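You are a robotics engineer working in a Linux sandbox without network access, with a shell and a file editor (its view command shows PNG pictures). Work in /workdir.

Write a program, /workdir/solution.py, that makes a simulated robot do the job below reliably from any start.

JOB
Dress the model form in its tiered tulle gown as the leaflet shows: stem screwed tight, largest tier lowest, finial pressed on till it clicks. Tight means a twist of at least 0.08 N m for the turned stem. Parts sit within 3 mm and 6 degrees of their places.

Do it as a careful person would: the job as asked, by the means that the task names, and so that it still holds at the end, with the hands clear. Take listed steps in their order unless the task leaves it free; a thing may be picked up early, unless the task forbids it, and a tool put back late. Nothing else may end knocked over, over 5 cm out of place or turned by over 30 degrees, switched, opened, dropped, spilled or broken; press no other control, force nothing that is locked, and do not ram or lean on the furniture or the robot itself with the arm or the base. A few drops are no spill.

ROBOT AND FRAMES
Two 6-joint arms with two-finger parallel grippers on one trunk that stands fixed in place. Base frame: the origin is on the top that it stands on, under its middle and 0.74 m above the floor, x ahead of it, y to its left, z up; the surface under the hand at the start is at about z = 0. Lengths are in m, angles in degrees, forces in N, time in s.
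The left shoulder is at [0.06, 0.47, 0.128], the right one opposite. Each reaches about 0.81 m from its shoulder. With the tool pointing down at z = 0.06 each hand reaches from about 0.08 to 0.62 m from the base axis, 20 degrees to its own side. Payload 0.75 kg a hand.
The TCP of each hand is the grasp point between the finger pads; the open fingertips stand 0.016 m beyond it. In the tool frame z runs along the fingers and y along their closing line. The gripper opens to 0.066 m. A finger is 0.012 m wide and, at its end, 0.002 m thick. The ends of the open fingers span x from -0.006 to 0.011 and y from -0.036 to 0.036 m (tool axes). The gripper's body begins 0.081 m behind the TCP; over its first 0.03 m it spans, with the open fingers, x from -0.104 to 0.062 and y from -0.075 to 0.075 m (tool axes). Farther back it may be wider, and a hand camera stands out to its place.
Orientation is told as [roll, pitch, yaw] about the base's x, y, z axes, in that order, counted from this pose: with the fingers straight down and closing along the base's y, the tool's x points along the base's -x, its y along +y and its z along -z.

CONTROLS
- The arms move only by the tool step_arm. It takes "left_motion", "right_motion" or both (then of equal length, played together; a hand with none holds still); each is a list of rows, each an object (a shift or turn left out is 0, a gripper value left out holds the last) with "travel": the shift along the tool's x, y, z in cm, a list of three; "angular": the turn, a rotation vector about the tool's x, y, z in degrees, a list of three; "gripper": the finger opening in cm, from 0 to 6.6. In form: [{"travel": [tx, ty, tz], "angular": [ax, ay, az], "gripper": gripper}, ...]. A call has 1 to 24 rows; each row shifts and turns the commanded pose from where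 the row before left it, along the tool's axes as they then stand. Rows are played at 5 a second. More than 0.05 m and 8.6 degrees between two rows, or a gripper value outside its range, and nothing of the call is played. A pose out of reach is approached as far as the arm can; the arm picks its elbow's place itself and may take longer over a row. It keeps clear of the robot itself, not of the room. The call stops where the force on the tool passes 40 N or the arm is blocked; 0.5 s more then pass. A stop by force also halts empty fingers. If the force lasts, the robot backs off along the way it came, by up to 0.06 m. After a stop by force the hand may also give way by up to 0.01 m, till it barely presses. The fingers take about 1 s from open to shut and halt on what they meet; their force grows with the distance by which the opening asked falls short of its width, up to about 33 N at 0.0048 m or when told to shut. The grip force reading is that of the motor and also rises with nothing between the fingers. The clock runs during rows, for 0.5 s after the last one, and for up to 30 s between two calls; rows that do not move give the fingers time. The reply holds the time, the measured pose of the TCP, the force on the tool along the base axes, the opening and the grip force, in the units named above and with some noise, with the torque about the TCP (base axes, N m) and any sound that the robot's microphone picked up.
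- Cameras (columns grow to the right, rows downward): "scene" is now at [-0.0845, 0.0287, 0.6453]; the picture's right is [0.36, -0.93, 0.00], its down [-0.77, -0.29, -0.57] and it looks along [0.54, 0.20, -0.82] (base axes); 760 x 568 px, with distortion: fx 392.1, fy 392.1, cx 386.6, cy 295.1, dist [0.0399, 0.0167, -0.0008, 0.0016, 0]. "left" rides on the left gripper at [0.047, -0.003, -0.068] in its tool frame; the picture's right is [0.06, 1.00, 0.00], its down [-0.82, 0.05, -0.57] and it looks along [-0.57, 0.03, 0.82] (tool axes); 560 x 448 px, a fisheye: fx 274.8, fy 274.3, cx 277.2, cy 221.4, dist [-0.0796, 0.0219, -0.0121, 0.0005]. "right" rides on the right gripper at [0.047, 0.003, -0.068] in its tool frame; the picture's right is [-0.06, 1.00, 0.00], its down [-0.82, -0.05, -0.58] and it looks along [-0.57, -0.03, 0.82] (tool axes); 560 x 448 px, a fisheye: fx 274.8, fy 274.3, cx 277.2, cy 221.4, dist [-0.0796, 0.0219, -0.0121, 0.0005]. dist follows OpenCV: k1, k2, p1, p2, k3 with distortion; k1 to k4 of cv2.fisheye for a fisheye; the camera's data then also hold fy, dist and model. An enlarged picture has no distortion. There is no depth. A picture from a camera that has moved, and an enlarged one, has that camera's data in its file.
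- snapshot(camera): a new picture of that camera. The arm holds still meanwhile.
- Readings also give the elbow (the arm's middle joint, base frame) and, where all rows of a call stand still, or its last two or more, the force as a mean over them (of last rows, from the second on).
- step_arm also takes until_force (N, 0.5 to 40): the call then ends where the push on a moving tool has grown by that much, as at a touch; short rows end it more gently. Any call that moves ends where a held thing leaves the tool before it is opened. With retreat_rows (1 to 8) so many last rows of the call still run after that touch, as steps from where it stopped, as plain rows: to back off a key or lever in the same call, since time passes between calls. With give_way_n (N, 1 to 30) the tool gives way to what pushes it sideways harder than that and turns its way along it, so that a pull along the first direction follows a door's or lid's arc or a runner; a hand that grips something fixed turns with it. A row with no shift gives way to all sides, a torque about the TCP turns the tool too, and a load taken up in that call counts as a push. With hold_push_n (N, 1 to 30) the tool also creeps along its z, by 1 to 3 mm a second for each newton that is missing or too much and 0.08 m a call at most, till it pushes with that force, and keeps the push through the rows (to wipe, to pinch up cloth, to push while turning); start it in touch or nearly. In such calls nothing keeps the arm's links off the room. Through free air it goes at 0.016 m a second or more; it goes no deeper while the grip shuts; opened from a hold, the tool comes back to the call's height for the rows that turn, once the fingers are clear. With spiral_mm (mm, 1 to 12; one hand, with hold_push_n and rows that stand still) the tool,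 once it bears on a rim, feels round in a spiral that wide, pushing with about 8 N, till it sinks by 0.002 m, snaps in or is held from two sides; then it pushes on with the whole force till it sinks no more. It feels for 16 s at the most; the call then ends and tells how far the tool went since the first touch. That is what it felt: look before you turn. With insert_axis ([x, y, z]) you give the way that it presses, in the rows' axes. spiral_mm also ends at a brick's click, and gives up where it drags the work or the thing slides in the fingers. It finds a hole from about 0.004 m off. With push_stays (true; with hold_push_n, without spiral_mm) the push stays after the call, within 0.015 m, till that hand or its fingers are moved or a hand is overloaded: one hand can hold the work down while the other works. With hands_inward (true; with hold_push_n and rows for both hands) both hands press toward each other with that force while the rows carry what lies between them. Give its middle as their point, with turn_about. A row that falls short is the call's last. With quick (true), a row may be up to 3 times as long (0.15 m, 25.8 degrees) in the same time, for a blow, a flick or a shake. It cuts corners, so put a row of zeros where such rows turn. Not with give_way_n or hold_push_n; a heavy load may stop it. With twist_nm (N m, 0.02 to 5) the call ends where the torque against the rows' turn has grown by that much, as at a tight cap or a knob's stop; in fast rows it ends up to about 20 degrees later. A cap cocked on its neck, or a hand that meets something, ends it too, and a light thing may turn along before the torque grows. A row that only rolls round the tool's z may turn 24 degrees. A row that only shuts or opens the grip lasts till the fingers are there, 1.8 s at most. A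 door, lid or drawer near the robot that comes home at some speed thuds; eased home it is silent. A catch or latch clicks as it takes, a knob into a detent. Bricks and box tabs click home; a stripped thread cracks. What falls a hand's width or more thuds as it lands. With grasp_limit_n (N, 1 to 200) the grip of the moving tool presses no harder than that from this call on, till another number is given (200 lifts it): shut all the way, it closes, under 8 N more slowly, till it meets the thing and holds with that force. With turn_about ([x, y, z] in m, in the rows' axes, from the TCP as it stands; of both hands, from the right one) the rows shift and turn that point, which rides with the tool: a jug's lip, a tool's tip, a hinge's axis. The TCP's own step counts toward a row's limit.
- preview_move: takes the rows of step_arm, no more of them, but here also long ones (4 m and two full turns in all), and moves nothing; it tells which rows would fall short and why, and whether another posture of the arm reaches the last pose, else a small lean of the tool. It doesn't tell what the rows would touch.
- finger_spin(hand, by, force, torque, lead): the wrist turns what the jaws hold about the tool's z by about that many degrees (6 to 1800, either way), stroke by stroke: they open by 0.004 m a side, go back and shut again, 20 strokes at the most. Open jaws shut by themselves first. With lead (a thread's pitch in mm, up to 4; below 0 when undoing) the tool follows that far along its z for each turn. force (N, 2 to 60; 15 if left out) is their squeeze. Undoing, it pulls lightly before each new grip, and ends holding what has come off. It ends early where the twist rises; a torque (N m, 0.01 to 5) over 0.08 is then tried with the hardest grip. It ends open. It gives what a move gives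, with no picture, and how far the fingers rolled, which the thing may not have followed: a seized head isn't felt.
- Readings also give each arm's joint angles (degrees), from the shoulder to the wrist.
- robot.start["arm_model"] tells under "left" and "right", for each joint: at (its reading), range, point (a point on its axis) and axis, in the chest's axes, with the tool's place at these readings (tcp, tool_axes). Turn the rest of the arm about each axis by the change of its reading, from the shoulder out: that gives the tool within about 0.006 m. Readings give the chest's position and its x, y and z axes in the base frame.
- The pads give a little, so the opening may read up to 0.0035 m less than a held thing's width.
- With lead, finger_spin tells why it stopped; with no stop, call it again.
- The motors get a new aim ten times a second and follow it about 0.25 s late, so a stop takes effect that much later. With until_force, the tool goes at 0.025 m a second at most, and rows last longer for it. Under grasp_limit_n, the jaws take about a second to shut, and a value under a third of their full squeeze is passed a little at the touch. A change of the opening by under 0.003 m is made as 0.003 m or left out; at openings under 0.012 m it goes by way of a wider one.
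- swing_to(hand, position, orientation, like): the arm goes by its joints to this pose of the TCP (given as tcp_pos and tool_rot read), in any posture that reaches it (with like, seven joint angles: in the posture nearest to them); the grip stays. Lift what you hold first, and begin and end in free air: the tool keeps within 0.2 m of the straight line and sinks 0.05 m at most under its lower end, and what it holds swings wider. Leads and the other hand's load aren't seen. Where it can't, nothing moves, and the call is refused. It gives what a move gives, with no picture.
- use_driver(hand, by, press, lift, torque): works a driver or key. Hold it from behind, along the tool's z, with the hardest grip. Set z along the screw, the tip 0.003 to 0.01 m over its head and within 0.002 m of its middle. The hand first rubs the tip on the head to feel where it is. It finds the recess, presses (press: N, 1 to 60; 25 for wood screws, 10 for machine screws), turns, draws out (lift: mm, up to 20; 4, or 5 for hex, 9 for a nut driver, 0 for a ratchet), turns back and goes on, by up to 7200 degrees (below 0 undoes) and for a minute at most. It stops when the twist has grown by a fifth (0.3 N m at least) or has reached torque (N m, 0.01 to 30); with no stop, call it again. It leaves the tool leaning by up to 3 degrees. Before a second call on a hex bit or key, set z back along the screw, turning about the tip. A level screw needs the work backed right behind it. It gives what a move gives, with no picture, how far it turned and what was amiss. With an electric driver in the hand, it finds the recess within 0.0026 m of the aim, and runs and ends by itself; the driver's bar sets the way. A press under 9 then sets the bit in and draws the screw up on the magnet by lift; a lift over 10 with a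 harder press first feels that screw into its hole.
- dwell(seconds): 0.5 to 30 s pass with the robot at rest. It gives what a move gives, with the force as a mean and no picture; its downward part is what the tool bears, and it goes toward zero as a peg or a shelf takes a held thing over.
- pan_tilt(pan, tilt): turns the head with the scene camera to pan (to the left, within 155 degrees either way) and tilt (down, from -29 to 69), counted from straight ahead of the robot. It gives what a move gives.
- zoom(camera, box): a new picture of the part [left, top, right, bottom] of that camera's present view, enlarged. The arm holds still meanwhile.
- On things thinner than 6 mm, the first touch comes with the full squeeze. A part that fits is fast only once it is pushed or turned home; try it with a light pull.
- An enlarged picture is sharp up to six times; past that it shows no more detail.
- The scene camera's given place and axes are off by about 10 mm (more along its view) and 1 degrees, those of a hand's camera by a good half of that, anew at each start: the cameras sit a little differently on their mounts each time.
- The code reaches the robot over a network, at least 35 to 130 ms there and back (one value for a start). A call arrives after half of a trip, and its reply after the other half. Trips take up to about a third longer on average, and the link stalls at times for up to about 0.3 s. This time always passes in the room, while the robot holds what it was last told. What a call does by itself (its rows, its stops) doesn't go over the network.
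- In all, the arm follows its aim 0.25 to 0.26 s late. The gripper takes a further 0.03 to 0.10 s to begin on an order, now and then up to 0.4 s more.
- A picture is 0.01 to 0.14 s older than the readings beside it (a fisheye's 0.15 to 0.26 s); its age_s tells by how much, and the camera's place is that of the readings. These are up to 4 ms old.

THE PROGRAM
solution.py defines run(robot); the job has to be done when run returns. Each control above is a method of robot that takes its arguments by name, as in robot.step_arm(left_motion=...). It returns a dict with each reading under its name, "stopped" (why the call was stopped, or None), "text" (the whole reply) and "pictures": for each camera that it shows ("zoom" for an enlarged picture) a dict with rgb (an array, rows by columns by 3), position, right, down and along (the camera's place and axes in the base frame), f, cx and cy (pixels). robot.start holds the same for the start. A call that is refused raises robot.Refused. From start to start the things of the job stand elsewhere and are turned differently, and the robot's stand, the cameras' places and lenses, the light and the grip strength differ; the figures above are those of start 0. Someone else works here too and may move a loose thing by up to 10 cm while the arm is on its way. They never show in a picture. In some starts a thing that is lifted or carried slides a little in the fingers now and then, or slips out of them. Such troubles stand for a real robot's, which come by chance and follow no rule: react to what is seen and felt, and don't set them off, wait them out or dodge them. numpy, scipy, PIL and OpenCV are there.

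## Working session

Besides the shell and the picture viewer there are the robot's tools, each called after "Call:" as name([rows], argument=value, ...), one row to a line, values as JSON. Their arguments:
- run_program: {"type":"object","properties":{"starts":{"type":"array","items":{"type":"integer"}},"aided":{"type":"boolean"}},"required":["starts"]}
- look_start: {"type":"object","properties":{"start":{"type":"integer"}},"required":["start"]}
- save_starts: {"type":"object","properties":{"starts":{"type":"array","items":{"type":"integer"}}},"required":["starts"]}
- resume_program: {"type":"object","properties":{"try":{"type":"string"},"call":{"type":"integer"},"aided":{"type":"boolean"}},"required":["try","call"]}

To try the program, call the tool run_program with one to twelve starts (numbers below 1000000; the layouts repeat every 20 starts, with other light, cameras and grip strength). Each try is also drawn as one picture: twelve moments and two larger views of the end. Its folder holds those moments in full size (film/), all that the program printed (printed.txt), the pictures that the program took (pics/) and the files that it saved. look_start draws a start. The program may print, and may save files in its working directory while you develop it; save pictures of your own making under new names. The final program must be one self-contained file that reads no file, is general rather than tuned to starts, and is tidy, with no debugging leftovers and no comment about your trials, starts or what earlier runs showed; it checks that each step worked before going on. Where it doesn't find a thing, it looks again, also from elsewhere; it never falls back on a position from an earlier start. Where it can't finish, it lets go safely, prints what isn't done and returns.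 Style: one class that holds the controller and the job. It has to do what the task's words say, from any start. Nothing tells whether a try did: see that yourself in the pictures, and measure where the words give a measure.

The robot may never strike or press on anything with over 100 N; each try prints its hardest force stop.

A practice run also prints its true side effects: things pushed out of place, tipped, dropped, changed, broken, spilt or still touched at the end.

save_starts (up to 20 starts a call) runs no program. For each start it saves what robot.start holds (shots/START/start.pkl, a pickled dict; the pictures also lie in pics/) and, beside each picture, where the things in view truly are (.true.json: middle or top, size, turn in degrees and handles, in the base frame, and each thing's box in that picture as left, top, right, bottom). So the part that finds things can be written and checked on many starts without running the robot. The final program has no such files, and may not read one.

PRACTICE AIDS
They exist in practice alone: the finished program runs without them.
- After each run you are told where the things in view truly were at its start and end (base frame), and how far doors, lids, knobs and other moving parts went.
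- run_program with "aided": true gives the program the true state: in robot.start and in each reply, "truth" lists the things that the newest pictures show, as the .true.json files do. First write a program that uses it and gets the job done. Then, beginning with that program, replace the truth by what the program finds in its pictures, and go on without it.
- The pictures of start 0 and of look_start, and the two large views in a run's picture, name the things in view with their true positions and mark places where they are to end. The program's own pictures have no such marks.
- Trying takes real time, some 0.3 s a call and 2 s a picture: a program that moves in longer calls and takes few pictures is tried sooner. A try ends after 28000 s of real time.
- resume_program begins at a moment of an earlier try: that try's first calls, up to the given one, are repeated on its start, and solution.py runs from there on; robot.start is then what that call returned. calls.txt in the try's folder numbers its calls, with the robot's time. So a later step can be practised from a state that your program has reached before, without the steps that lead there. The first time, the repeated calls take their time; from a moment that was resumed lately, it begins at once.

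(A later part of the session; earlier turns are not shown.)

Call:
run_program(starts=[300,301,302,303,304,305,306,307,308,309,310,311])

```text
start 300: the program ran to its end; ended at 3804 s after 2608 calls; force stops 0; side effects: none; picture: runs/062_start300/film.png
truly, at the start (base frame, m): model form foot middle [0.288, 0.11, 0.017], turned -93.0 degrees; hoop cage middle [0.185, -0.145, 0.038], turned 103.0 degrees; largest tulle tier middle [0.391, 0.477, 0.056], turned -140.0 degrees; large tulle tier middle [0.442, 0.234, 0.046], turned 90.0 degrees; medium tulle tier middle [0.421, -0.079, 0.04], turned -79.0 degrees; small tulle tier middle [0.444, 0.072, 0.033], turned 84.0 degrees; satin sash middle [0.279, 0.29, 0.014], turned 141.0 degrees; model bodice middle [0.134, 0.168, 0.04], turned 169.0 degrees; neck ruff middle [0.18, 0.36, 0.006], turned 26.0 degrees; pearl choker middle [0.125, 0.066, 0.004], turned -38.0 degrees; turned stem middle [0.263, 0.007, 0.014], turned 19.0 degrees; neck finial middle [0.199, 0.258, 0.01], turned -110.0 degrees; feed block middle [0.445, -0.5, 0.027], turned -90.0 degrees; rubber buffer middle [0.295, -0.418, 0.007], turned -90.0 degrees; thumb nut middle [0.445, -0.595, 0.008], turned 90.0 degrees; fluter yoke middle [0.39, -0.325, 0.014], turned -90.0 degrees
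truly, at the end (base frame, m): model form foot middle [0.288, 0.109, 0.017], turned -93.0 degrees; hoop cage middle [0.288, 0.109, 0.058], turned 103.0 degrees; largest tulle tier middle [0.288, 0.109, 0.062], turned -172.0 degrees; large tulle tier middle [0.288, 0.11, 0.094], turned 70.0 degrees; medium tulle tier middle [0.395, -0.046, 0.03], turned 137.0 degrees; small tulle tier middle [0.288, 0.11, 0.13], turned 144.0 degrees; satin sash middle [0.279, 0.29, 0.014], turned 141.0 degrees; model bodice middle [0.134, 0.168, 0.04], turned 169.0 degrees; neck ruff middle [0.18, 0.36, 0.006], turned 26.0 degrees; pearl choker middle [0.125, 0.066, 0.004], turned -38.0 degrees; turned stem middle [0.288, 0.109, 0.046], turned -107.0 degrees; neck finial middle [0.199, 0.258, 0.01], turned -110.0 degrees; rubber buffer middle [0.295, -0.418, 0.007], turned -90.0 degrees; feed block middle [0.445, -0.5, 0.027], turned -90.0 degrees; half bearing middle [0.22, -0.418, 0.008], turned -90.0 degrees; rubber buffer middle [0.295, -0.362, 0.007], turned -90.0 degrees
Setback: the left arm stopped: stopped in row 4 (left hand): the held thing left the tool; the commanded pose is now the measured one
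Setback: forced drop of largest
Setback: forced drop of medium
Setback: the small tier is nowhere to be seen
Setback: the small tier is nowhere to be seen
Setback: the small tier is nowhere to be seen
Setback: the small tier is nowhere to be seen
Setback: the small tier is nowhere to be seen
Setback: the small tier is nowhere to be seen
Setback: the small tier is nowhere to be seen
Setback: the small tier is nowhere to be seen
Setback: the small tier is nowhere to be seen
Setback: the small tier is nowhere to be seen
Setback: the small tier is nowhere to be seen
Setback: the small tier is nowhere to be seen
Setback: the small tier is nowhere to be seen
Setback: the small tier is nowhere to be seen
Setback: the small tier is nowhere to be seen
Setback: the small tier is nowhere to be seen
Setback: the small tier is nowhere to be seen
Not done: small tier, satin sash, bodice, neck ruff, pearl choker, finial

start 301: the program ran to its end; ended at 1701 s after 3072 calls; force stops 0; side effects: none; picture: runs/062_start301/film.png
truly, at the start (base frame, m): model form foot middle [0.241, 0.108, 0.017], turned 173.0 degrees; hoop cage middle [0.136, -0.07, 0.038], turned -27.0 degrees; largest tulle tier middle [0.435, 0.428, 0.056], turned 90.0 degrees; large tulle tier middle [0.429, 0.243, 0.046], turned 82.0 degrees; medium tulle tier middle [0.416, -0.099, 0.04], turned 28.0 degrees; small tulle tier middle [0.384, 0.067, 0.033], turned 76.0 degrees; satin sash middle [0.213, 0.243, 0.014], turned 139.0 degrees; model bodice middle [0.102, 0.139, 0.04], turned -157.0 degrees; neck ruff middle [0.273, 0.328, 0.006], turned -10.0 degrees; pearl choker middle [0.293, 0.219, 0.004], turned 167.0 degrees; turned stem middle [0.099, 0.232, 0.014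], turned 59.0 degrees; neck finial middle [0.275, 0.442, 0.01], turned 143.0 degrees; double bearing middle [0.295, -0.25, 0.015], turned -90.0 degrees; half bearing middle [0.22, -0.25, 0.008], turned -90.0 degrees; double bearing middle [0.295, -0.306, 0.015], turned -90.0 degrees; half bearing middle [0.22, -0.306, 0.008], turned -90.0 degrees
truly, at the end (base frame, m): model form foot middle [0.241, 0.108, 0.017], turned 173.0 degrees; hoop cage middle [0.136, -0.07, 0.038], turned -27.0 degrees; largest tulle tier middle [0.435, 0.428, 0.056], turned 90.0 degrees; large tulle tier middle [0.432, 0.246, 0.046], turned 82.0 degrees; medium tulle tier middle [0.416, -0.099, 0.04], turned 28.0 degrees; small tulle tier middle [0.39, 0.063, 0.033], turned 73.0 degrees; satin sash middle [0.213, 0.243, 0.014], turned 139.0 degrees; model bodice middle [0.102, 0.139, 0.04], turned -157.0 degrees; neck ruff middle [0.273, 0.328, 0.006], turned -10.0 degrees; pearl choker middle [0.293, 0.219, 0.004], turned 167.0 degrees; turned stem middle [0.274, 0.768, 0.014], turned 0.0 degrees; neck finial middle [0.275, 0.442, 0.01], turned 143.0 degrees; rubber buffer middle [0.295, -0.418, 0.007], turned -90.0 degrees; feed block middle [0.445, -0.5, 0.027], turned -90.0 degrees; half bearing middle [0.22, -0.418, 0.008], turned -90.0 degrees; rubber buffer middle [0.295, -0.362, 0.007], turned -90.0 degrees
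Setback: forced drop of stem
Setback: the turned stem is not in the fingers
Setback: the turned stem is not where it was
Setback: the turned stem is not where it was
Setback: the turned stem is not where it was
Setback: the turned stem is not where it was
Setback: the turned stem is not where it was
Setback: the turned stem is not where it was
Setback: the turned stem is not where it was
Setback: the turned stem is not where it was
Setback: the turned stem is not where it was
Setback: the turned stem is not where it was
Setback: the turned stem is not where it was
Setback: the turned stem is not where it was
Setback: the turned stem is not where it was
Setback: the turned stem is not where it was
Setback: the turned stem is not where it was
Setback: the turned stem is not where it was
Setback: the turned stem is not where it was
Setback: the turned stem is not where it was
Not done: turned stem, hoop cage, largest tier, large tier, medium tier, small tier, satin sash, bodice, neck ruff, pearl choker, finial

start 302: the program ran to its end; ended at 1002 s after 1229 calls; force stops 0; side effects: none; picture: runs/062_start302/film.png
truly, at the start (base frame, m): model form foot middle [0.196, 0.177, 0.017], turned -154.0 degrees; hoop cage middle [0.318, -0.026, 0.038], turned -122.0 degrees; largest tulle tier middle [0.411, 0.437, 0.056], turned 90.0 degrees; large tulle tier middle [0.44, 0.255, 0.046], turned 90.0 degrees; medium tulle tier middle [0.514, -0.116, 0.04], turned -170.0 degrees; small tulle tier middle [0.465, 0.08, 0.033], turned 90.0 degrees; satin sash middle [0.312, 0.149, 0.014], turned 130.0 degrees; model bodice middle [0.255, 0.498, 0.04], turned 170.0 degrees; neck ruff middle [0.065, 0.335, 0.006], turned 69.0 degrees;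 pearl choker middle [0.093, 0.077, 0.004], turned -96.0 degrees; turned stem middle [0.258, 0.325, 0.014], turned 68.0 degrees; neck finial middle [0.264, 0.425, 0.01], turned -85.0 degrees; feed block middle [0.445, -0.5, 0.027], turned -90.0 degrees; rubber buffer middle [0.295, -0.418, 0.007], turned -90.0 degrees; thumb nut middle [0.445, -0.595, 0.008], turned 90.0 degrees; fluter yoke middle [0.39, -0.325, 0.014], turned -90.0 degrees
truly, at the end (base frame, m): model form foot middle [0.197, 0.175, 0.017], turned -155.0 degrees; hoop cage middle [0.197, 0.175, 0.058], turned -131.0 degrees; largest tulle tier middle [0.196, 0.175, 0.062], turned 31.0 degrees; large tulle tier middle [0.196, 0.175, 0.094], turned 50.0 degrees; medium tulle tier middle [0.196, 0.175, 0.123], turned -160.0 degrees; small tulle tier middle [0.196, 0.176, 0.152], turned 60.0 degrees; satin sash middle [0.197, 0.176, 0.186], turned 31.0 degrees; model bodice middle [0.196, 0.175, 0.228], turned -50.0 degrees; neck ruff middle [0.197, 0.176, 0.246], turned 62.0 degrees; pearl choker middle [0.197, 0.175, 0.255], turned 134.0 degrees; turned stem middle [0.197, 0.175, 0.046], turned -41.0 degrees; neck finial middle [0.197, 0.176, 0.273], turned 51.0 degrees; rubber buffer middle [0.295, -0.418, 0.007], turned -90.0 degrees; half bearing middle [0.22, -0.418, 0.008], turned -90.0 degrees; feed block middle [0.445, -0.5, 0.027], turned -90.0 degrees; rubber buffer middle [0.295, -0.362, 0.007], turned -90.0 degrees
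Setback: forced drop of sash
Setback: forced drop of bodice
Setback: forced drop of ruff
Setback: forced drop of finial
Setback: the finial is not where it was
The form is dressed.

start 303: the program ran to its end; ended at 2778 s after 2123 calls; force stops 0; side effects: gown stem on the floor; picture: runs/062_start303/film.png
truly, at the start (base frame, m): model form foot middle [0.273, 0.075, 0.017], turned -2.0 degrees; hoop cage middle [0.269, -0.127, 0.038], turned -45.0 degrees; largest tulle tier middle [0.386, 0.451, 0.056], turned 89.0 degrees; large tulle tier middle [0.44, 0.255, 0.046], turned 90.0 degrees; medium tulle tier middle [0.47, -0.157, 0.04], turned 106.0 degrees; small tulle tier middle [0.413, 0.036, 0.033], turned 65.0 degrees; satin sash middle [0.189, 0.306, 0.014], turned -99.0 degrees; model bodice middle [0.247, 0.428, 0.04], turned -16.0 degrees; neck ruff middle [0.294, 0.269, 0.006], turned -112.0 degrees; pearl choker middle [0.153, 0.047, 0.004], turned -27.0 degrees; turned stem middle [0.316, 0.188, 0.014], turned -135.0 degrees; neck finial middle [0.209, 0.246, 0.01], turned -149.0 degrees; feed block middle [0.445, -0.5, 0.027], turned -90.0 degrees; rubber buffer middle [0.295, -0.418, 0.007], turned -90.0 degrees; thumb nut middle [0.445, -0.595, 0.008], turned 90.0 degrees; fluter yoke middle [0.39, -0.325, 0.014], turned -90.0 degrees
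truly, at the end (base frame, m): model form foot middle [0.273, 0.075, 0.017], turned -2.0 degrees; hoop cage middle [0.269, -0.127, 0.038], turned -45.0 degrees; largest tulle tier middle [0.386, 0.451, 0.056], turned 89.0 degrees; large tulle tier middle [0.44, 0.255, 0.046], turned 90.0 degrees; medium tulle tier middle [0.47, -0.157, 0.04], turned 106.0 degrees; small tulle tier middle [0.413, 0.036, 0.033], turned 65.0 degrees; satin sash middle [0.189, 0.306, 0.014], turned -99.0 degrees; model bodice middle [0.247, 0.428, 0.04], turned -16.0 degrees; neck ruff middle [0.294, 0.269, 0.006], turned -112.0 degrees; pearl choker middle [0.153, 0.047, 0.004], turned -27.0 degrees; turned stem middle [-0.341, -0.198, -0.714], turned -92.0 degrees; neck finial middle [0.209, 0.246, 0.01], turned -149.0 degrees; rubber buffer middle [0.295, -0.418, 0.007], turned -90.0 degrees; half bearing middle [0.22, -0.418, 0.008], turned -90.0 degrees; feed block middle [0.445, -0.5, 0.027], turned -90.0 degrees; rubber buffer middle [0.295, -0.362, 0.007], turned -90.0 degrees
Setback: forced drop of stem
Setback: the turned stem is nowhere to be seen
Setback: the turned stem is not where it was
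Setback: the turned stem is nowhere to be seen
Setback: the turned stem is not where it was
Setback: the turned stem is not where it was
Setback: the turned stem is nowhere to be seen
Setback: the turned stem is not where it was
Setback: the turned stem is not where it was
Setback: the turned stem is not where it was
Setback: the turned stem is not where it was
Setback: the turned stem is not where it was
Setback: the turned stem is nowhere to be seen
Setback: the turned stem is not where it was
Setback: the turned stem is not where it was
Setback: the turned stem is not where it was
Setback: the turned stem is not where it was
Setback: the turned stem is not where it was
Setback: the turned stem is nowhere to be seen
Setback: the turned stem is nowhere to be seen
Not done: turned stem, hoop cage, largest tier, large tier, medium tier, small tier, satin sash, bodice, neck ruff, pearl choker, finial

start 304: the program ran to its end; ended at 3485 s after 2397 calls; force stops 0; side effects: none; picture: runs/062_start304/film.png
truly, at the start (base frame, m): model form foot middle [0.317, 0.054, 0.017], turned -115.0 degrees; hoop cage middle [0.153, 0.089, 0.038], turned -87.0 degrees; largest tulle tier middle [0.436, 0.455, 0.056], turned 88.0 degrees; large tulle tier middle [0.396, 0.231, 0.046], turned 84.0 degrees; medium tulle tier middle [0.316, -0.138, 0.04], turned 108.0 degrees; small tulle tier middle [0.456, 0.08, 0.033], turned 88.0 degrees; satin sash middle [0.208, 0.202, 0.014], turned 132.0 degrees; model bodice middle [0.271, 0.381, 0.04], turned 176.0 degrees; neck ruff middle [0.092, 0.283, 0.006], turned 114.0 degrees; pearl choker middle [0.271, 0.284, 0.004], turned -110.0 degrees; turned stem middle [0.189, 0.314, 0.014], turned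 -19.0 degrees; neck finial middle [0.285, 0.467, 0.01], turned 63.0 degrees; feed block middle [0.445, -0.5, 0.027], turned -90.0 degrees; rubber buffer middle [0.295, -0.418, 0.007], turned -90.0 degrees; thumb nut middle [0.445, -0.595, 0.008], turned 90.0 degrees; fluter yoke middle [0.39, -0.325, 0.014], turned -90.0 degrees
truly, at the end (base frame, m): model form foot middle [0.318, 0.052, 0.017], turned -116.0 degrees; hoop cage middle [0.318, 0.052, 0.058], turned -125.0 degrees; largest tulle tier middle [0.349, 0.192, 0.042], turned 171.0 degrees; large tulle tier middle [0.225, 0.172, 0.035], turned 106.0 degrees; medium tulle tier middle [0.318, 0.051, 0.079], turned 13.0 degrees; small tulle tier middle [0.318, 0.052, 0.108], turned 130.0 degrees; satin sash middle [0.207, 0.203, 0.014], turned 131.0 degrees; model bodice middle [0.271, 0.381, 0.04], turned 176.0 degrees; neck ruff middle [0.092, 0.283, 0.006], turned 114.0 degrees; pearl choker middle [0.271, 0.284, 0.004], turned -110.0 degrees; turned stem middle [0.318, 0.052, 0.046], turned -38.0 degrees; neck finial middle [0.285, 0.467, 0.01], turned 63.0 degrees; rubber buffer middle [0.295, -0.418, 0.007], turned -90.0 degrees; feed block middle [0.445, -0.5, 0.027], turned -90.0 degrees; half bearing middle [0.22, -0.418, 0.008], turned -90.0 degrees; rubber buffer middle [0.295, -0.362, 0.007], turned -90.0 degrees
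Setback: forced drop of cage
Setback: forced drop of largest
Setback: the medium tier is nowhere to be seen
Setback: forced drop of large
Setback: the large tier is nowhere to be seen
Setback: the large tier is nowhere to be seen
Setback: the large tier is nowhere to be seen
Setback: the large tier is not where it was
Setback: the medium tier is not where it was
Setback: the medium tier is nowhere to be seen
Setback: the medium tier is nowhere to be seen
Setback: the small tier is nowhere to be seen
Setback: the small tier is nowhere to be seen
Setback: the small tier is nowhere to be seen
Setback: the small tier is nowhere to be seen
Setback: the small tier is nowhere to be seen
Setback: the small tier is nowhere to be seen
Setback: the small tier is nowhere to be seen
Setback: the small tier is nowhere to be seen
Setback: the small tier is nowhere to be seen
Not done: medium tier, small tier, satin sash, bodice, neck ruff, pearl choker, finial

start 305: the program did not end by itself; ended at 16836 s after 22147 calls; force stops 0; side effects: none; picture: runs/062_start305/film.png
truly, at the start (base frame, m): model form foot middle [0.079, 0.225, 0.017], turned -90.0 degrees; hoop cage middle [0.192, -0.08, 0.038], turned -75.0 degrees; largest tulle tier middle [0.38, 0.464, 0.056], turned -88.0 degrees; large tulle tier middle [0.411, 0.279, 0.046], turned 89.0 degrees; medium tulle tier middle [0.464, -0.151, 0.04], turned 177.0 degrees; small tulle tier middle [0.439, 0.001, 0.033], turned 100.0 degrees; satin sash middle [0.389, 0.124, 0.014], turned 155.0 degrees; model bodice middle [0.223, 0.093, 0.04], turned -15.0 degrees; neck ruff middle [0.244, 0.179, 0.006], turned -29.0 degrees; pearl choker middle [0.328, -0.012, 0.004], turned -69.0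 degrees; turned stem middle [0.179, 0.271, 0.014], turned -128.0 degrees; neck finial middle [0.305, 0.091, 0.01], turned 175.0 degrees; feed block middle [0.445, -0.5, 0.027], turned -90.0 degrees; rubber buffer middle [0.295, -0.418, 0.007], turned -90.0 degrees; thumb nut middle [0.445, -0.595, 0.008], turned 90.0 degrees; fluter yoke middle [0.39, -0.325, 0.014], turned -90.0 degrees
truly, at the end (base frame, m): model form foot middle [0.079, 0.224, 0.017], turned -91.0 degrees; hoop cage middle [0.128, 0.227, 0.072], turned -178.0 degrees; largest tulle tier middle [0.135, 0.229, 0.076], turned 102.0 degrees; large tulle tier middle [0.251, 0.444, 0.046], turned 126.0 degrees; medium tulle tier middle [0.464, -0.151, 0.04], turned 177.0 degrees; small tulle tier middle [0.439, 0.001, 0.033], turned 100.0 degrees; satin sash middle [0.389, 0.124, 0.014], turned 155.0 degrees; model bodice middle [0.223, 0.093, 0.04], turned -15.0 degrees; neck ruff middle [0.244, 0.179, 0.006], turned -29.0 degrees; pearl choker middle [0.328, -0.012, 0.004], turned -69.0 degrees; turned stem middle [0.079, 0.224, 0.046], turned 159.0 degrees; neck finial middle [0.305, 0.091, 0.01], turned 175.0 degrees; rubber buffer middle [0.295, -0.418, 0.007], turned -90.0 degrees; half bearing middle [0.22, -0.418, 0.008], turned -90.0 degrees; feed block middle [0.445, -0.5, 0.027], turned -90.0 degrees; rubber buffer middle [0.295, -0.362, 0.007], turned -90.0 degrees
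Setback: forced drop of large
Setback: the left arm stopped: out of reach
Setback: the large tier did not stay where it was put
Setback: the foot is nowhere to be seen
Setback: the foot is nowhere to be seen
Setback: the foot is nowhere to be seen
Setback: the foot is nowhere to be seen
Setback: the foot is nowhere to be seen
Setback: the foot is nowhere to be seen
Setback: the foot is nowhere to be seen
Setback: the foot is nowhere to be seen
Setback: the foot is nowhere to be seen
Setback: the foot is nowhere to be seen
Setback: the foot is nowhere to be seen

start 306: the program ran to its end; ended at 990 s after 1100 calls; force stops 0; side effects: none; picture: runs/062_start306/film.png
truly, at the start (base frame, m): model form foot middle [0.271, 0.069, 0.017], turned -67.0 degrees; hoop cage middle [0.202, -0.149, 0.038], turned 5.0 degrees; largest tulle tier middle [0.43, 0.44, 0.056], turned 90.0 degrees; large tulle tier middle [0.44, 0.255, 0.046], turned 90.0 degrees; medium tulle tier middle [0.422, -0.152, 0.04], turned 94.0 degrees; small tulle tier middle [0.458, 0.095, 0.033], turned 85.0 degrees; satin sash middle [0.267, 0.19, 0.014], turned -121.0 degrees; model bodice middle [0.225, 0.279, 0.04], turned 168.0 degrees; neck ruff middle [0.287, 0.475, 0.006], turned -22.0 degrees; pearl choker middle [0.405, -0.009, 0.004], turned 13.0 degrees; turned stem middle [0.1, 0.15, 0.014], turned -97.0 degrees; neck finial middle [0.047, 0.341, 0.01], turned -177.0 degrees; double bearing middle [0.295, -0.25, 0.015], turned -90.0 degrees; half bearing middle [0.22, -0.25, 0.008], turned -90.0 degrees; gown leaflet middle [0.629, 0.195, 0.133], turned -90.0 degrees; double bearing middle [0.295, -0.306, 0.015], turned -90.0 degrees
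truly, at the end (base frame, m): model form foot middle [0.271, 0.068, 0.017], turned -67.0 degrees; hoop cage middle [0.271, 0.068, 0.058], turned 5.0 degrees; largest tulle tier middle [0.271, 0.067, 0.062], turned 30.0 degrees; large tulle tier middle [0.271, 0.067, 0.094], turned 70.0 degrees; medium tulle tier middle [0.271, 0.068, 0.123], turned 124.0 degrees; small tulle tier middle [0.271, 0.067, 0.152], turned 105.0 degrees; satin sash middle [0.271, 0.068, 0.186], turned -61.0 degrees; model bodice middle [0.271, 0.069, 0.228], turned -173.0 degrees; neck ruff middle [0.27, 0.068, 0.246], turned -92.0 degrees; pearl choker middle [0.271, 0.068, 0.255], turned 92.0 degrees; turned stem middle [0.271, 0.068, 0.046], turned -88.0 degrees; neck finial middle [0.271, 0.068, 0.273], turned 121.0 degrees; rubber buffer middle [0.295, -0.418, 0.007], turned -90.0 degrees; feed block middle [0.445, -0.5, 0.027], turned -90.0 degrees; half bearing middle [0.22, -0.418, 0.008], turned -90.0 degrees; rubber buffer middle [0.295, -0.362, 0.007], turned -90.0 degrees
Setback: forced drop of stem
Setback: forced drop of large
Setback: forced drop of sash
Setback: forced drop of finial
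The form is dressed.

start 307: the program ran to its end; ended at 1028 s after 1295 calls; force stops 0; side effects: none; picture: runs/062_start307/film.png
truly, at the start (base frame, m): model form foot middle [0.231, -0.031, 0.017], turned 171.0 degrees; hoop cage middle [0.23, -0.161, 0.038], turned 90.0 degrees; largest tulle tier middle [0.409, 0.449, 0.056], turned 94.0 degrees; large tulle tier middle [0.389, 0.25, 0.046], turned 94.0 degrees; medium tulle tier middle [0.415, -0.111, 0.04], turned -160.0 degrees; small tulle tier middle [0.425, 0.054, 0.033], turned 91.0 degrees; satin sash middle [0.262, 0.353, 0.014], turned -18.0 degrees; model bodice middle [0.145, 0.13, 0.04], turned -177.0 degrees; neck ruff middle [0.131, 0.35, 0.006], turned 12.0 degrees; pearl choker middle [0.25, 0.13, 0.004], turned 36.0 degrees; turned stem middle [0.213, 0.274, 0.014], turned 95.0 degrees; neck finial middle [0.266, 0.493, 0.01], turned -165.0 degrees; double bearing middle [0.295, -0.25, 0.015], turned -90.0 degrees; half bearing middle [0.22, -0.25, 0.008], turned -90.0 degrees; double bearing middle [0.295, -0.306, 0.015], turned -90.0 degrees; half bearing middle [0.22, -0.306, 0.008], turned -90.0 degrees
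truly, at the end (base frame, m): model form foot middle [0.232, -0.029, 0.017], turned 170.0 degrees; hoop cage middle [0.231, -0.03, 0.058], turned 105.0 degrees; largest tulle tier middle [0.231, -0.03, 0.062], turned 44.0 degrees; large tulle tier middle [0.231, -0.03, 0.094], turned 84.0 degrees; medium tulle tier middle [0.232, -0.03, 0.123], turned -169.0 degrees; small tulle tier middle [0.231, -0.03, 0.152], turned 71.0 degrees; satin sash middle [0.231, -0.03, 0.186], turned -26.0 degrees; model bodice middle [0.232, -0.029, 0.228], turned 114.0 degrees; neck ruff middle [0.231, -0.03, 0.246], turned 153.0 degrees; pearl choker middle [0.231, -0.029, 0.255], turned 168.0 degrees; turned stem middle [0.232, -0.029, 0.046], turned -177.0 degrees; neck finial middle [0.231, -0.029, 0.273], turned 124.0 degrees; rubber buffer middle [0.295, -0.418, 0.007], turned -90.0 degrees; feed block middle [0.445, -0.5, 0.027], turned -90.0 degrees; half bearing middle [0.22, -0.418, 0.008], turned -90.0 degrees; rubber buffer middle [0.295, -0.362, 0.007], turned -90.0 degrees
Setback: forced drop of stem
Setback: forced drop of cage
Setback: forced drop of sash
Setback: forced drop of choker
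The form is dressed.

start 308: the program ran to its end; ended at 986 s after 1520 calls; force stops 0; side effects: none; picture: runs/062_start308/film.png
truly, at the start (base frame, m): model form foot middle [0.31, 0.155, 0.017], turned -97.0 degrees; hoop cage middle [0.139, -0.038, 0.038], turned 38.0 degrees; largest tulle tier middle [0.398, 0.557, 0.056], turned 93.0 degrees; large tulle tier middle [0.399, 0.328, 0.046], turned 87.0 degrees; medium tulle tier middle [0.402, -0.017, 0.04], turned 34.0 degrees; small tulle tier middle [0.455, 0.164, 0.033], turned 94.0 degrees; satin sash middle [0.119, 0.198, 0.014], turned 166.0 degrees; model bodice middle [0.164, 0.59, 0.04], turned -4.0 degrees; neck ruff middle [0.197, 0.42, 0.006], turned 50.0 degrees; pearl choker middle [0.205, 0.095, 0.004], turned -58.0 degrees; turned stem middle [0.186, 0.285, 0.014], turned -76.0 degrees; neck finial middle [0.262, 0.261, 0.01], turned 79.0 degrees; feed block middle [0.445, -0.4, 0.027], turned -90.0 degrees; thumb nut middle [0.445, -0.495, 0.008], turned 90.0 degrees; thumb nut middle [0.445, -0.56, 0.008], turned 90.0 degrees; fluter leaflet middle [0.629, -0.47, 0.133], turned -90.0 degrees
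truly, at the end (base frame, m): model form foot middle [0.31, 0.154, 0.017], turned -97.0 degrees; hoop cage middle [0.31, 0.154, 0.058], turned 28.0 degrees; largest tulle tier middle [0.31, 0.154, 0.062], turned 32.0 degrees; large tulle tier middle [0.31, 0.154, 0.094], turned 67.0 degrees; medium tulle tier middle [0.31, 0.154, 0.123], turned 34.0 degrees; small tulle tier middle [0.31, 0.154, 0.152], turned 64.0 degrees; satin sash middle [0.31, 0.154, 0.186], turned 129.0 degrees; model bodice middle [0.309, 0.155, 0.228], turned -105.0 degrees; neck ruff middle [0.31, 0.154, 0.246], turned 22.0 degrees; pearl choker middle [0.31, 0.154, 0.255], turned -88.0 degrees; turned stem middle [0.31, 0.154, 0.046], turned 28.0 degrees; neck finial middle [0.31, 0.155, 0.273], turned 128.0 degrees; thumb nut middle [0.445, -0.495, 0.008], turned 90.0 degrees; feed block middle [0.445, -0.4, 0.027], turned -90.0 degrees; thumb nut middle [0.445, -0.56, 0.008], turned 90.0 degrees; plain roller middle [0.365, -0.695, 0.045], turned -90.0 degrees
Setback: forced drop of stem
Setback: forced drop of sash
Setback: the bodice is not where it was
Setback: forced drop of bodice
Setback: forced drop of ruff
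The form is dressed.

start 309: the program ran to its end; ended at 893 s after 823 calls; force stops 0; side effects: none; picture: runs/062_start309/film.png
truly, at the start (base frame, m): model form foot middle [0.327, 0.033, 0.017], turned -60.0 degrees; hoop cage middle [0.138, -0.095, 0.038], turned -51.0 degrees; largest tulle tier middle [0.42, 0.467, 0.056], turned -179.0 degrees; large tulle tier middle [0.406, 0.266, 0.046], turned 88.0 degrees; medium tulle tier middle [0.466, -0.168, 0.04], turned -174.0 degrees; small tulle tier middle [0.465, 0.08, 0.033], turned 90.0 degrees; satin sash middle [0.204, 0.209, 0.014], turned 142.0 degrees; model bodice middle [0.165, 0.049, 0.04], turned -38.0 degrees; neck ruff middle [0.26, 0.425, 0.006], turned 114.0 degrees; pearl choker middle [0.282, -0.161, 0.004], turned -129.0 degrees; turned stem middle [0.336, 0.138, 0.014], turned -94.0 degrees; neck finial middle [0.132, 0.214, 0.01], turned -148.0 degrees; double bearing middle [0.295, -0.25, 0.015], turned -90.0 degrees; half bearing middle [0.22, -0.25, 0.008], turned -90.0 degrees; double bearing middle [0.295, -0.306, 0.015], turned -90.0 degrees; fluter yoke middle [0.39, -0.325, 0.014], turned -90.0 degrees
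truly, at the end (base frame, m): model form foot middle [0.329, 0.032, 0.017], turned -62.0 degrees; largest tulle tier middle [0.328, 0.032, 0.062], turned 130.0 degrees; large tulle tier middle [0.328, 0.031, 0.094], turned 64.0 degrees; medium tulle tier middle [0.329, 0.031, 0.123], turned -169.0 degrees; small tulle tier middle [0.328, 0.031, 0.152], turned 106.0 degrees; satin sash middle [0.329, 0.031, 0.186], turned 125.0 degrees; model bodice middle [0.328, 0.032, 0.228], turned -109.0 degrees; neck ruff middle [0.329, 0.032, 0.246], turned -167.0 degrees; pearl choker middle [0.329, 0.032, 0.255], turned 76.0 degrees; turned stem middle [0.329, 0.032, 0.046], turned -175.0 degrees; neck finial middle [0.329, 0.031, 0.273], turned -137.0 degrees; rubber buffer middle [0.295, -0.418, 0.007], turned -90.0 degrees; half bearing middle [0.22, -0.418, 0.008], turned -90.0 degrees; feed block middle [0.445, -0.5, 0.027], turned -90.0 degrees; rubber buffer middle [0.295, -0.362, 0.007], turned -90.0 degrees; half bearing middle [0.22, -0.362, 0.008], turned -90.0 degrees
Setback: forced drop of medium
Setback: forced drop of bodice
Setback: forced drop of ruff
Setback: forced drop of finial
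The form is dressed.

start 310: the program ran to its end; ended at 3583 s after 2694 calls; force stops 0; side effects: none; picture: runs/062_start310/film.png
truly, at the start (base frame, m): model form foot middle [0.3, 0.095, 0.017], turned -90.0 degrees; hoop cage middle [0.184, -0.12, 0.038], turned 45.0 degrees; largest tulle tier middle [0.407, 0.466, 0.056], turned 72.0 degrees; large tulle tier middle [0.44, 0.255, 0.046], turned 90.0 degrees; medium tulle tier middle [0.385, -0.106, 0.04], turned -101.0 degrees; small tulle tier middle [0.445, 0.079, 0.033], turned 34.0 degrees; satin sash middle [0.159, 0.009, 0.014], turned 179.0 degrees; model bodice middle [0.201, 0.265, 0.04], turned 164.0 degrees; neck ruff middle [0.293, 0.27, 0.006], turned -167.0 degrees; pearl choker middle [0.163, 0.155, 0.004], turned 90.0 degrees; turned stem middle [0.104, 0.083, 0.014], turned 177.0 degrees; neck finial middle [0.183, 0.323, 0.01], turned -37.0 degrees; feed block middle [0.445, -0.5, 0.027], turned -90.0 degrees; rubber buffer middle [0.295, -0.418, 0.007], turned -90.0 degrees; thumb nut middle [0.445, -0.595, 0.008], turned 90.0 degrees; fluter yoke middle [0.39, -0.325, 0.014], turned -90.0 degrees
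truly, at the end (base frame, m): model form foot middle [0.301, 0.094, 0.017], turned -90.0 degrees; hoop cage middle [0.317, 0.085, 0.065], turned 52.0 degrees; largest tulle tier middle [0.407, 0.466, 0.056], turned 72.0 degrees; large tulle tier middle [0.44, 0.255, 0.046], turned 90.0 degrees; medium tulle tier middle [0.385, -0.106, 0.04], turned -101.0 degrees; small tulle tier middle [0.445, 0.079, 0.033], turned 34.0 degrees; satin sash middle [0.159, 0.009, 0.014], turned 179.0 degrees; model bodice middle [0.201, 0.265, 0.04], turned 164.0 degrees; neck ruff middle [0.293, 0.27, 0.006], turned -167.0 degrees; pearl choker middle [0.163, 0.155, 0.004], turned 90.0 degrees; turned stem middle [0.301, 0.094, 0.046], turned 155.0 degrees; neck finial middle [0.183, 0.323, 0.01], turned -37.0 degrees; rubber buffer middle [0.295, -0.418, 0.007], turned -90.0 degrees; feed block middle [0.445, -0.5, 0.027], turned -90.0 degrees; half bearing middle [0.22, -0.418, 0.008], turned -90.0 degrees; rubber buffer middle [0.295, -0.362, 0.007], turned -90.0 degrees
Setback: forced drop of cage
Setback: the hoop cage is nowhere to be seen
Setback: the hoop cage is nowhere to be seen
Setback: the turned stem is nowhere to be seen
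Setback: the hoop cage is nowhere to be seen
Setback: the hoop cage is nowhere to be seen
Setback: the turned stem is not where it was
Setback: the turned stem is nowhere to be seen
Setback: the turned stem is nowhere to be seen
Setback: the hoop cage is nowhere to be seen
Setback: no hand can get at the turned stem on the form
Setback: the turned stem is nowhere to be seen
Setback: the turned stem is nowhere to be seen
Setback: the turned stem is nowhere to be seen
Setback: the turned stem is nowhere to be seen
Setback: no hand can get at the turned stem
Setback: no hand can get at the turned stem
Setback: no hand can get at the turned stem
Setback: no hand can get at the turned stem
Setback: the turned stem is nowhere to be seen
Not done: turned stem, hoop cage, largest tier, large tier, medium tier, small tier, satin sash, bodice, neck ruff, pearl choker, finial

start 311: the program ran to its end; ended at 2227 s after 3051 calls; force stops 0; side effects: none; picture: runs/062_start311/film.png
truly, at the start (base frame, m): model form foot middle [0.325, 0.122, 0.017], turned -13.0 degrees; hoop cage middle [0.151, -0.024, 0.038], turned 10.0 degrees; largest tulle tier middle [0.419, 0.504, 0.056], turned 79.0 degrees; large tulle tier middle [0.434, 0.31, 0.046], turned 91.0 degrees; medium tulle tier middle [0.345, -0.077, 0.04], turned -86.0 degrees; small tulle tier middle [0.459, 0.12, 0.033], turned 88.0 degrees; satin sash middle [0.192, 0.148, 0.014], turned 37.0 degrees; model bodice middle [0.309, 0.333, 0.04], turned -107.0 degrees; neck ruff middle [0.167, 0.375, 0.006], turned -179.0 degrees; pearl choker middle [0.236, 0.342, 0.004], turned -79.0 degrees; turned stem middle [0.168, 0.227, 0.014], turned -6.0 degrees; neck finial middle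 [0.17, 0.074, 0.01], turned -167.0 degrees; feed block middle [0.445, -0.45, 0.027], turned -90.0 degrees; thumb nut middle [0.445, -0.545, 0.008], turned 90.0 degrees; thumb nut middle [0.445, -0.61, 0.008], turned 90.0 degrees; rubber buffer middle [0.295, -0.368, 0.007], turned -90.0 degrees
truly, at the end (base frame, m): model form foot middle [0.327, 0.121, 0.017], turned -14.0 degrees; hoop cage middle [0.151, -0.024, 0.038], turned 10.0 degrees; largest tulle tier middle [0.419, 0.504, 0.056], turned 79.0 degrees; large tulle tier middle [0.434, 0.31, 0.046], turned 91.0 degrees; medium tulle tier middle [0.345, -0.077, 0.04], turned -86.0 degrees; small tulle tier middle [0.307, 0.159, 0.059], turned 104.0 degrees; satin sash middle [0.192, 0.148, 0.014], turned 37.0 degrees; model bodice middle [0.309, 0.333, 0.04], turned -107.0 degrees; neck ruff middle [0.167, 0.375, 0.006], turned -179.0 degrees; pearl choker middle [0.236, 0.342, 0.004], turned -79.0 degrees; turned stem middle [0.327, 0.121, 0.046], turned -43.0 degrees; neck finial middle [0.17, 0.074, 0.01], turned -167.0 degrees; feed block middle [0.445, -0.45, 0.027], turned -90.0 degrees; rubber buffer middle [0.295, -0.368, 0.007], turned -90.0 degrees; thumb nut middle [0.445, -0.545, 0.008], turned 90.0 degrees; half bearing middle [0.22, -0.368, 0.008], turned -90.0 degrees
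Setback: forced drop of small
Setback: no hand can get at the turned stem
Setback: no hand can get at the turned stem
Setback: no hand can get at the turned stem
Setback: no hand can get at the turned stem
Setback: no hand can get at the turned stem
Setback: the turned stem is nowhere to be seen
Setback: no hand can get at the turned stem
Setback: no hand can get at the turned stem
Setback: no hand can get at the turned stem
Setback: no hand can get at the turned stem
Setback: no hand can get at the turned stem
Setback: no hand can get at the turned stem
Setback: no hand can get at the turned stem
Setback: no hand can get at the turned stem
Setback: no hand can get at the turned stem
Setback: no hand can get at the turned stem
Setback: no hand can get at the turned stem
Setback: no hand can get at the turned stem
Setback: the turned stem is nowhere to be seen
Not done: turned stem, hoop cage, largest tier, large tier, medium tier, small tier, satin sash, bodice, neck ruff, pearl choker, finial
```

```bash
cd /workdir; cp dev/final_v1.py solution.py; wc -l runs/062_start305/dev.log; grep -nE "PRINT|FORCED|MOVE|DONE|CHECKPOINT" runs/062_start305/dev.log | cut -c1-170 | sed -n 1,70p; echo ...; grep -nE "PRINT|FORCED|MOVE|DONE|CHECKPOINT" runs/062_start305/dev.log | tail -8 | cut -c1-170; df -h /workdir | tail -1
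```

```text
8991 runs/062_start305/dev.log
1:[1 t=1] CHECKPOINT foot
63:[75 t=90] CHECKPOINT stem
66:[277 t=90] MOVE stem left from [184. 273.  14.] to [275. 375.  14.] lean 3.0 0.0  
73:[320 t=125] MOVE stem left from [276. 375.  14.] to [200. 315.  26.] lean 52.0 -38.0  
79:[345 t=146] MOVE stem left from [202. 315.  26.] FORM [ 85. 228.  46.] lean -0.0 -0.0  
87:[368 t=171] CHECKPOINT screw
96:[483 t=290] DONE stem [ 85.7 226.5  46.2] None
97:[484 t=291] CHECKPOINT cage
99:[489 t=298] MOVE cage left from [199. -77.  60.] FORM [ 85. 226.  80.] lean 10.0 10.0  
108:[525 t=348] DONE cage [ 85.1 226.3  79.6] None
109:[526 t=349] CHECKPOINT largest
112:[532 t=353] MOVE largest left from [384. 468.  98.] FORM [ 85. 227. 104.] lean 10.0 10.0  
120:[557 t=387] DONE largest [ 84.9 226.8 103.8] None
121:[558 t=388] CHECKPOINT large
123:[562 t=392] MOVE large left from [416. 283.  78.] FORM [ 85. 227. 126.] lean 10.0 10.0  
129:[572 t=408] FORCED large row 10 tcp [150.7 206.6 239.3] form [ 84.9 226.8 126. ]
130:[573 t=410] PRINT Setback: forced drop of large
131:[578 t=417] CHECKPOINT large
138:[594 t=427] MOVE large left from [227. 196.  78.] FORM [ 85. 227. 126.] lean 20.0 20.0  
164:[657 t=494] PRINT Setback: the left arm stopped: out of reach
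165:[660 t=496] MOVE large left from [227. 197.  78.] to [365. 450.  78.] lean 20.0 20.0  
168:[668 t=508] PRINT Setback: the large tier did not stay where it was put
169:[671 t=512] CHECKPOINT large
189:[706 t=542] CHECKPOINT stem
193:[716 t=546] CHECKPOINT stem
197:[726 t=551] CHECKPOINT stem
201:[736 t=556] CHECKPOINT stem
205:[746 t=560] CHECKPOINT stem
209:[756 t=564] CHECKPOINT stem
213:[766 t=569] CHECKPOINT stem
217:[776 t=573] CHECKPOINT stem
221:[786 t=577] CHECKPOINT stem
225:[796 t=582] CHECKPOINT stem
229:[806 t=587] CHECKPOINT stem
233:[816 t=591] CHECKPOINT stem
237:[826 t=595] CHECKPOINT stem
241:[836 t=600] CHECKPOINT stem
245:[846 t=604] CHECKPOINT stem
249:[856 t=608] CHECKPOINT stem
253:[866 t=612] CHECKPOINT stem
257:[876 t=616] CHECKPOINT stem
261:[886 t=620] CHECKPOINT stem
265:[896 t=624] CHECKPOINT stem
269:[906 t=629] CHECKPOINT stem
319:[1026 t=792] PRINT Setback: the foot is nowhere to be seen
320:[1029 t=797] CHECKPOINT foot
387:[1154 t=974] PRINT Setback: the foot is nowhere to be seen
388:[1157 t=978] CHECKPOINT foot
392:[1167 t=982] CHECKPOINT stem
396:[1177 t=987] CHECKPOINT stem
400:[1187 t=992] CHECKPOINT stem
404:[1197 t=997] CHECKPOINT stem
408:[1207 t=1002] CHECKPOINT stem
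412:[1217 t=1008] CHECKPOINT stem
416:[1227 t=1011] CHECKPOINT stem
420:[1237 t=1015] CHECKPOINT stem
424:[1247 t=1019] CHECKPOINT stem
428:[1257 t=1023] CHECKPOINT stem
432:[1267 t=1027] CHECKPOINT stem
436:[1277 t=1030] CHECKPOINT stem
440:[1287 t=1034] CHECKPOINT stem
444:[1297 t=1038] CHECKPOINT stem
448:[1307 t=1042] CHECKPOINT stem
452:[1317 t=1045] CHECKPOINT stem
456:[1327 t=1049] CHECKPOINT stem
460:[1337 t=1053] CHECKPOINT stem
464:[1347 t=1057] CHECKPOINT stem
468:[1357 t=1060] CHECKPOINT stem
472:[1367 t=1064] CHECKPOINT stem
476:[1377 t=1068] CHECKPOINT stem
...
8961:[22068 t=16738] CHECKPOINT stem
8965:[22078 t=16752] CHECKPOINT stem
8969:[22088 t=16766] CHECKPOINT stem
8973:[22098 t=16780] CHECKPOINT stem
8977:[22108 t=16793] CHECKPOINT stem
8981:[22118 t=16807] CHECKPOINT stem
8985:[22128 t=16820] CHECKPOINT stem
8989:[22138 t=16834] CHECKPOINT stem
/dev/vda        252G   45G   37G  56% /
```

```bash
cd /workdir; sed -n 129,192p runs/062_start305/dev.log | cut -c1-260
```

```text
[572 t=408] FORCED large row 10 tcp [150.7 206.6 239.3] form [ 84.9 226.8 126. ]
[573 t=410] PRINT Setback: forced drop of large
[578 t=417] CHECKPOINT large
[580 t=421]   fit left large r20 pw 0.63 at [ 85.9 226.6 105.5] mv [  1.   -0.2 -20.5] tilt 5.4 dt 5.4
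[582 t=423]   fit left large r20 pw 0.60 at [ 86.1 226.5 105.6] mv [  1.2  -0.3 -20.4] tilt 5.4 dt 5.4
[583 t=423]   fit scene largest r8 pw 0.57 at [ 86.2 226.3 105.1] mv [ 1.3 -0.4  1.2] tilt 5.2 dt 5.2
[586 t=427]   fit scene ruff r4 pw 0.38 at [252.6 178.5   8. ] mv [ 2.8 -3.9  1. ] tilt 1.6 dt 1.6
[592 t=427]   guesses large 0 [(83, [227.0, 196.0, 78.0]), (19, [423.0, 7.0, 78.0])]
[593 t=427]   fit scene large r4 pw 0.57 at [226.3 196.2  79. ] mv [-0.7 -0.4  1. ] tilt 0.4 dt 0.4
[594 t=427] MOVE large left from [227. 196.  78.] FORM [ 85. 227. 126.] lean 20.0 20.0  
[596 t=432]   fit left largest r12 pw 0.60 at [ 86.  226.4 105.5] mv [ 0.8 -0.3  1.6] tilt 5.5 dt 5.5
[598 t=434]   fit left large r15 pw 0.62 at [226.9 196.8  77.9] mv [ 0.1  0.3 -0.1] tilt 0.1 dt 0.1
[603 t=440]   fit left large r8 pw 0.67 at [226.  200.1 100.4] mv [-0.2  1.5  0.3] tilt 6.7 dt 7.4
[603 t=440] picked load [ 0.1  0.4 13.3] F [ 1.17 -0.26 -3.64] w 31.0 ff 20.8
[605 t=442]   fit left large r8 pw 0.66 at [ 85.4 223.8 223.9] mv [ 0.1 -0.2 -3.7] tilt 2.6 dt 2.0
[610 t=448] LOWER large left 19.4 -0.1,0.9,67.9:1.2 -0.5,-0.8,40.4:1.6 0.7,0.7,26.0:1.6 -0.6,-2.4,21.5:6.9 -0.2,-1.4,19.4:11.6
[612 t=450]   fit left large r8 pw 0.65 at [ 86.9 230.2 161. ] mv [ 0.  -0.6  0.5] tilt 6.1 dt 4.4
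[614 t=452] LOWER large left 23.0 0.3,-2.9,26.4:0.9 -0.0,-1.5,23.0:8.7
[616 t=453]   fit left large r8 pw 0.65 at [ 86.  229.7 160.9] mv [ 0.3  0.2 -0.4] tilt 2.3 dt 0.9
[619 t=457] LOWER large left 19.9 0.4,-1.9,25.8:0.9 0.3,-2.8,20.6:7.8 0.2,-1.9,19.9:11.0
[621 t=458]   fit left large r8 pw 0.66 at [ 85.5 229.9 160.9] mv [ 0.3 -0.6  0.2] tilt 7.1 dt 5.1
[625 t=463] LOWER large left 19.6 -0.7,-2.2,26.4:0.5 0.6,-1.8,20.9:6.0 0.4,-1.4,20.4:7.2 -0.2,-1.5,19.6:13.2
[627 t=464]   fit left large r8 pw 0.68 at [ 86.6 232.  156.9] mv [ 0.  -0.8 -0.4] tilt 10.2 dt 8.1
[631 t=469] LOWER large left 16.2 0.1,-2.8,25.5:3.1 1.0,-0.3,19.8:5.3 -0.6,-0.7,17.4:5.9 -0.9,-1.2,16.2:9.6
[633 t=470]   fit left large r8 pw 0.29 at [ 84.5 232.3 164.1] mv [-1.1  2.9  4.2] tilt 7.5 dt 5.8
[634 t=470]   fit left large r20 pw 0.69 at [ 86.2 228.5 159.6] mv [ 0.5 -0.9 -0.3] tilt 15.0 dt 1.2
[639 t=476] LOWER large left 14.8 -1.6,-2.2,26.9:2.5 -0.4,0.2,21.0:3.4 0.4,0.1,16.8:3.5 -0.5,-1.1,15.2:6.0 -0.3,-1.5,14.8:8.2
[641 t=478]   fit left large r8 pw 0.36 at [ 88.5 225.7 160.8] mv [ 0.2 -1.4  1.9] tilt 7.9 dt 6.0
[645 t=482] LOWER large left 17.3 -0.3,-1.2,26.3:0.8 -0.8,-0.0,19.8:2.4 -0.0,-0.3,17.8:3.4 0.1,-0.7,17.3:7.0
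[647 t=484]   fit left large r8 pw 0.67 at [ 87.9 228.7 156.7] mv [ 0.5 -1.  -2.7] tilt 16.3 dt 14.5
[653 t=491] LOWER large left 14.6 -0.9,-1.1,24.3:1.8 -0.4,0.1,20.2:3.1 1.7,0.1,16.5:3.8 0.5,-0.1,15.3:4.4 -0.8,-0.5,15.6:5.8 -0.5,-1.7,14.6:12.4
[655 t=492]   fit left large r8 pw 0.26 at [ 82.8 225.1 160.2] mv [-3.2 -1.1  2.9] tilt 3.4 dt 2.6
[656 t=492]   fit left large r20 pw 0.48 at [ 85.  226.7 155.8] mv [-1.   0.4 -1.6] tilt 19.6 dt 6.1
   [657] step_arm NOTE left hand out of reach, approached as far as the arm can: row 4 (row 4: the arm would meet the robot's body; short by 0.007 m and 6.0 degrees)
[657 t=494] LOWER large left exc 
[657 t=494] PRINT Setback: the left arm stopped: out of reach
[660 t=496] MOVE large left from [227. 197.  78.] to [365. 450.  78.] lean 20.0 20.0  
[663 t=503]   fit left large r8 pw 0.47 at [370.  449.9 137. ] mv [ 4.3  1.1 -3.1] tilt 63.3 dt 3.1
[668 t=508]   fit left large r15 pw 0.06 at [375.5 456.7 103.5] mv [11.2  6.9 -0.8] tilt 63.6 dt 3.6
[668 t=508] PRINT Setback: the large tier did not stay where it was put
[671 t=512] CHECKPOINT large
[673 t=516]   fit left large r20 pw 0.20 at [ 87.1 226.  149.4] mv [ 0.8  0.2 23.4] tilt 1.8 dt 1.8
[675 t=518]   fit left large r20 pw 0.21 at [ 94.2 239.5 108.5] mv [  7.9  13.8 -17.5] tilt 2.1 dt 2.1
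[676 t=518]   fit scene largest r8 pw 0.23 at [ 81.  229.2 102.9] mv [-5.4  3.4 -1.1] tilt 0.0 dt 0.0
[678 t=519]   fit left largest r20 pw 0.22 at [101.  236.2  94.6] mv [14.6 10.5 -9.4] tilt 7.7 dt 7.7
[680 t=521]   fit left largest r20 pw 0.19 at [ 85.4 221.7  88.4] mv [ -0.9  -4.1 -15.6] tilt 11.0 dt 11.0
[681 t=521]   fit scene cage r8 pw 0.22 at [ 79.7 214.6  85.3] mv [ -5.3 -11.8   5.7] tilt 1.3 dt 1.3
[683 t=523]   fit left cage r20 pw 0.28 at [ 81.7 214.9  63.8] mv [ -3.2 -11.5 -16.2] tilt 1.1 dt 1.1
[685 t=525]   fit left cage r20 pw 0.22 at [ 59.9 221.3  57. ] mv [-25.   -5.2 -23. ] tilt 8.0 dt 8.0
[686 t=525]   fit scene stem r8 pw 0.28 at [ 82.4 223.   43.4] mv [-2.7 -3.8 -2.9] tilt 0.6 dt 0.6
[688 t=527]   fit left stem r20 pw 0.17 at [ 79.6 221.4  43.2] mv [-5.5 -5.4 -2.8] tilt 1.7 dt 1.7
[690 t=529]   fit left stem r20 pw 0.21 at [ 87.7 217.7  66.5] mv [ 2.6 -9.1 20.5] tilt 2.8 dt 2.8
[691 t=529]   fit scene foot r8 pw 0.09 at [ 89.2 219.3  20.1] mv [ 3.9 -7.9  4. ] tilt 1.0 dt 1.0
[693 t=530]   fit left foot r20 pw 0.11 at [102.9 212.8   8.6] mv [ 17.5 -14.5  -7.4] tilt 4.3 dt 4.3
[695 t=533]   fit left foot r20 pw 0.13 at [ 76.5 216.1  25.3] mv [ -8.8 -11.2   9.3] tilt 4.2 dt 4.2
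[703 t=537]   guesses foot 0 [(27, [11.0, 1.0, 16.0]), (12, [86.0, 227.0, 16.0])]
[703 t=537]   guesses largest 0 [(64, [244.0, 433.0, 98.0])]
[703 t=537]   guesses large 0 [(158, [256.0, 447.0, 78.0]), (19, [423.0, 7.0, 78.0])]
[704 t=537]   fit scene foot r4 pw 0.34 at [10.4 -0.9 10.8] mv [-0.4 -1.5 -5.2] tilt 3.9 dt 3.9
[705 t=537]   fit scene large r4 pw 0.61 at [255.8 447.7  77.4] mv [ 0.2  0.4 -0.6] tilt 0.1 dt 0.1
[706 t=542] CHECKPOINT stem
[707 t=542]   fit scene foot r8 pw 0.20 at [10.9  0.2 11.2] mv [ 0.9  1.1 -4.8] tilt 2.6 dt 2.6
[714 t=542]   guesses foot 0 [(35, [10.0, -1.0, 16.0])]
[715 t=542]   fit scene foot r4 pw 0.35 at [10.5 -1.5  4. ] mv [  0.3  -0.3 -12. ] tilt 2.7 dt 2.7
```

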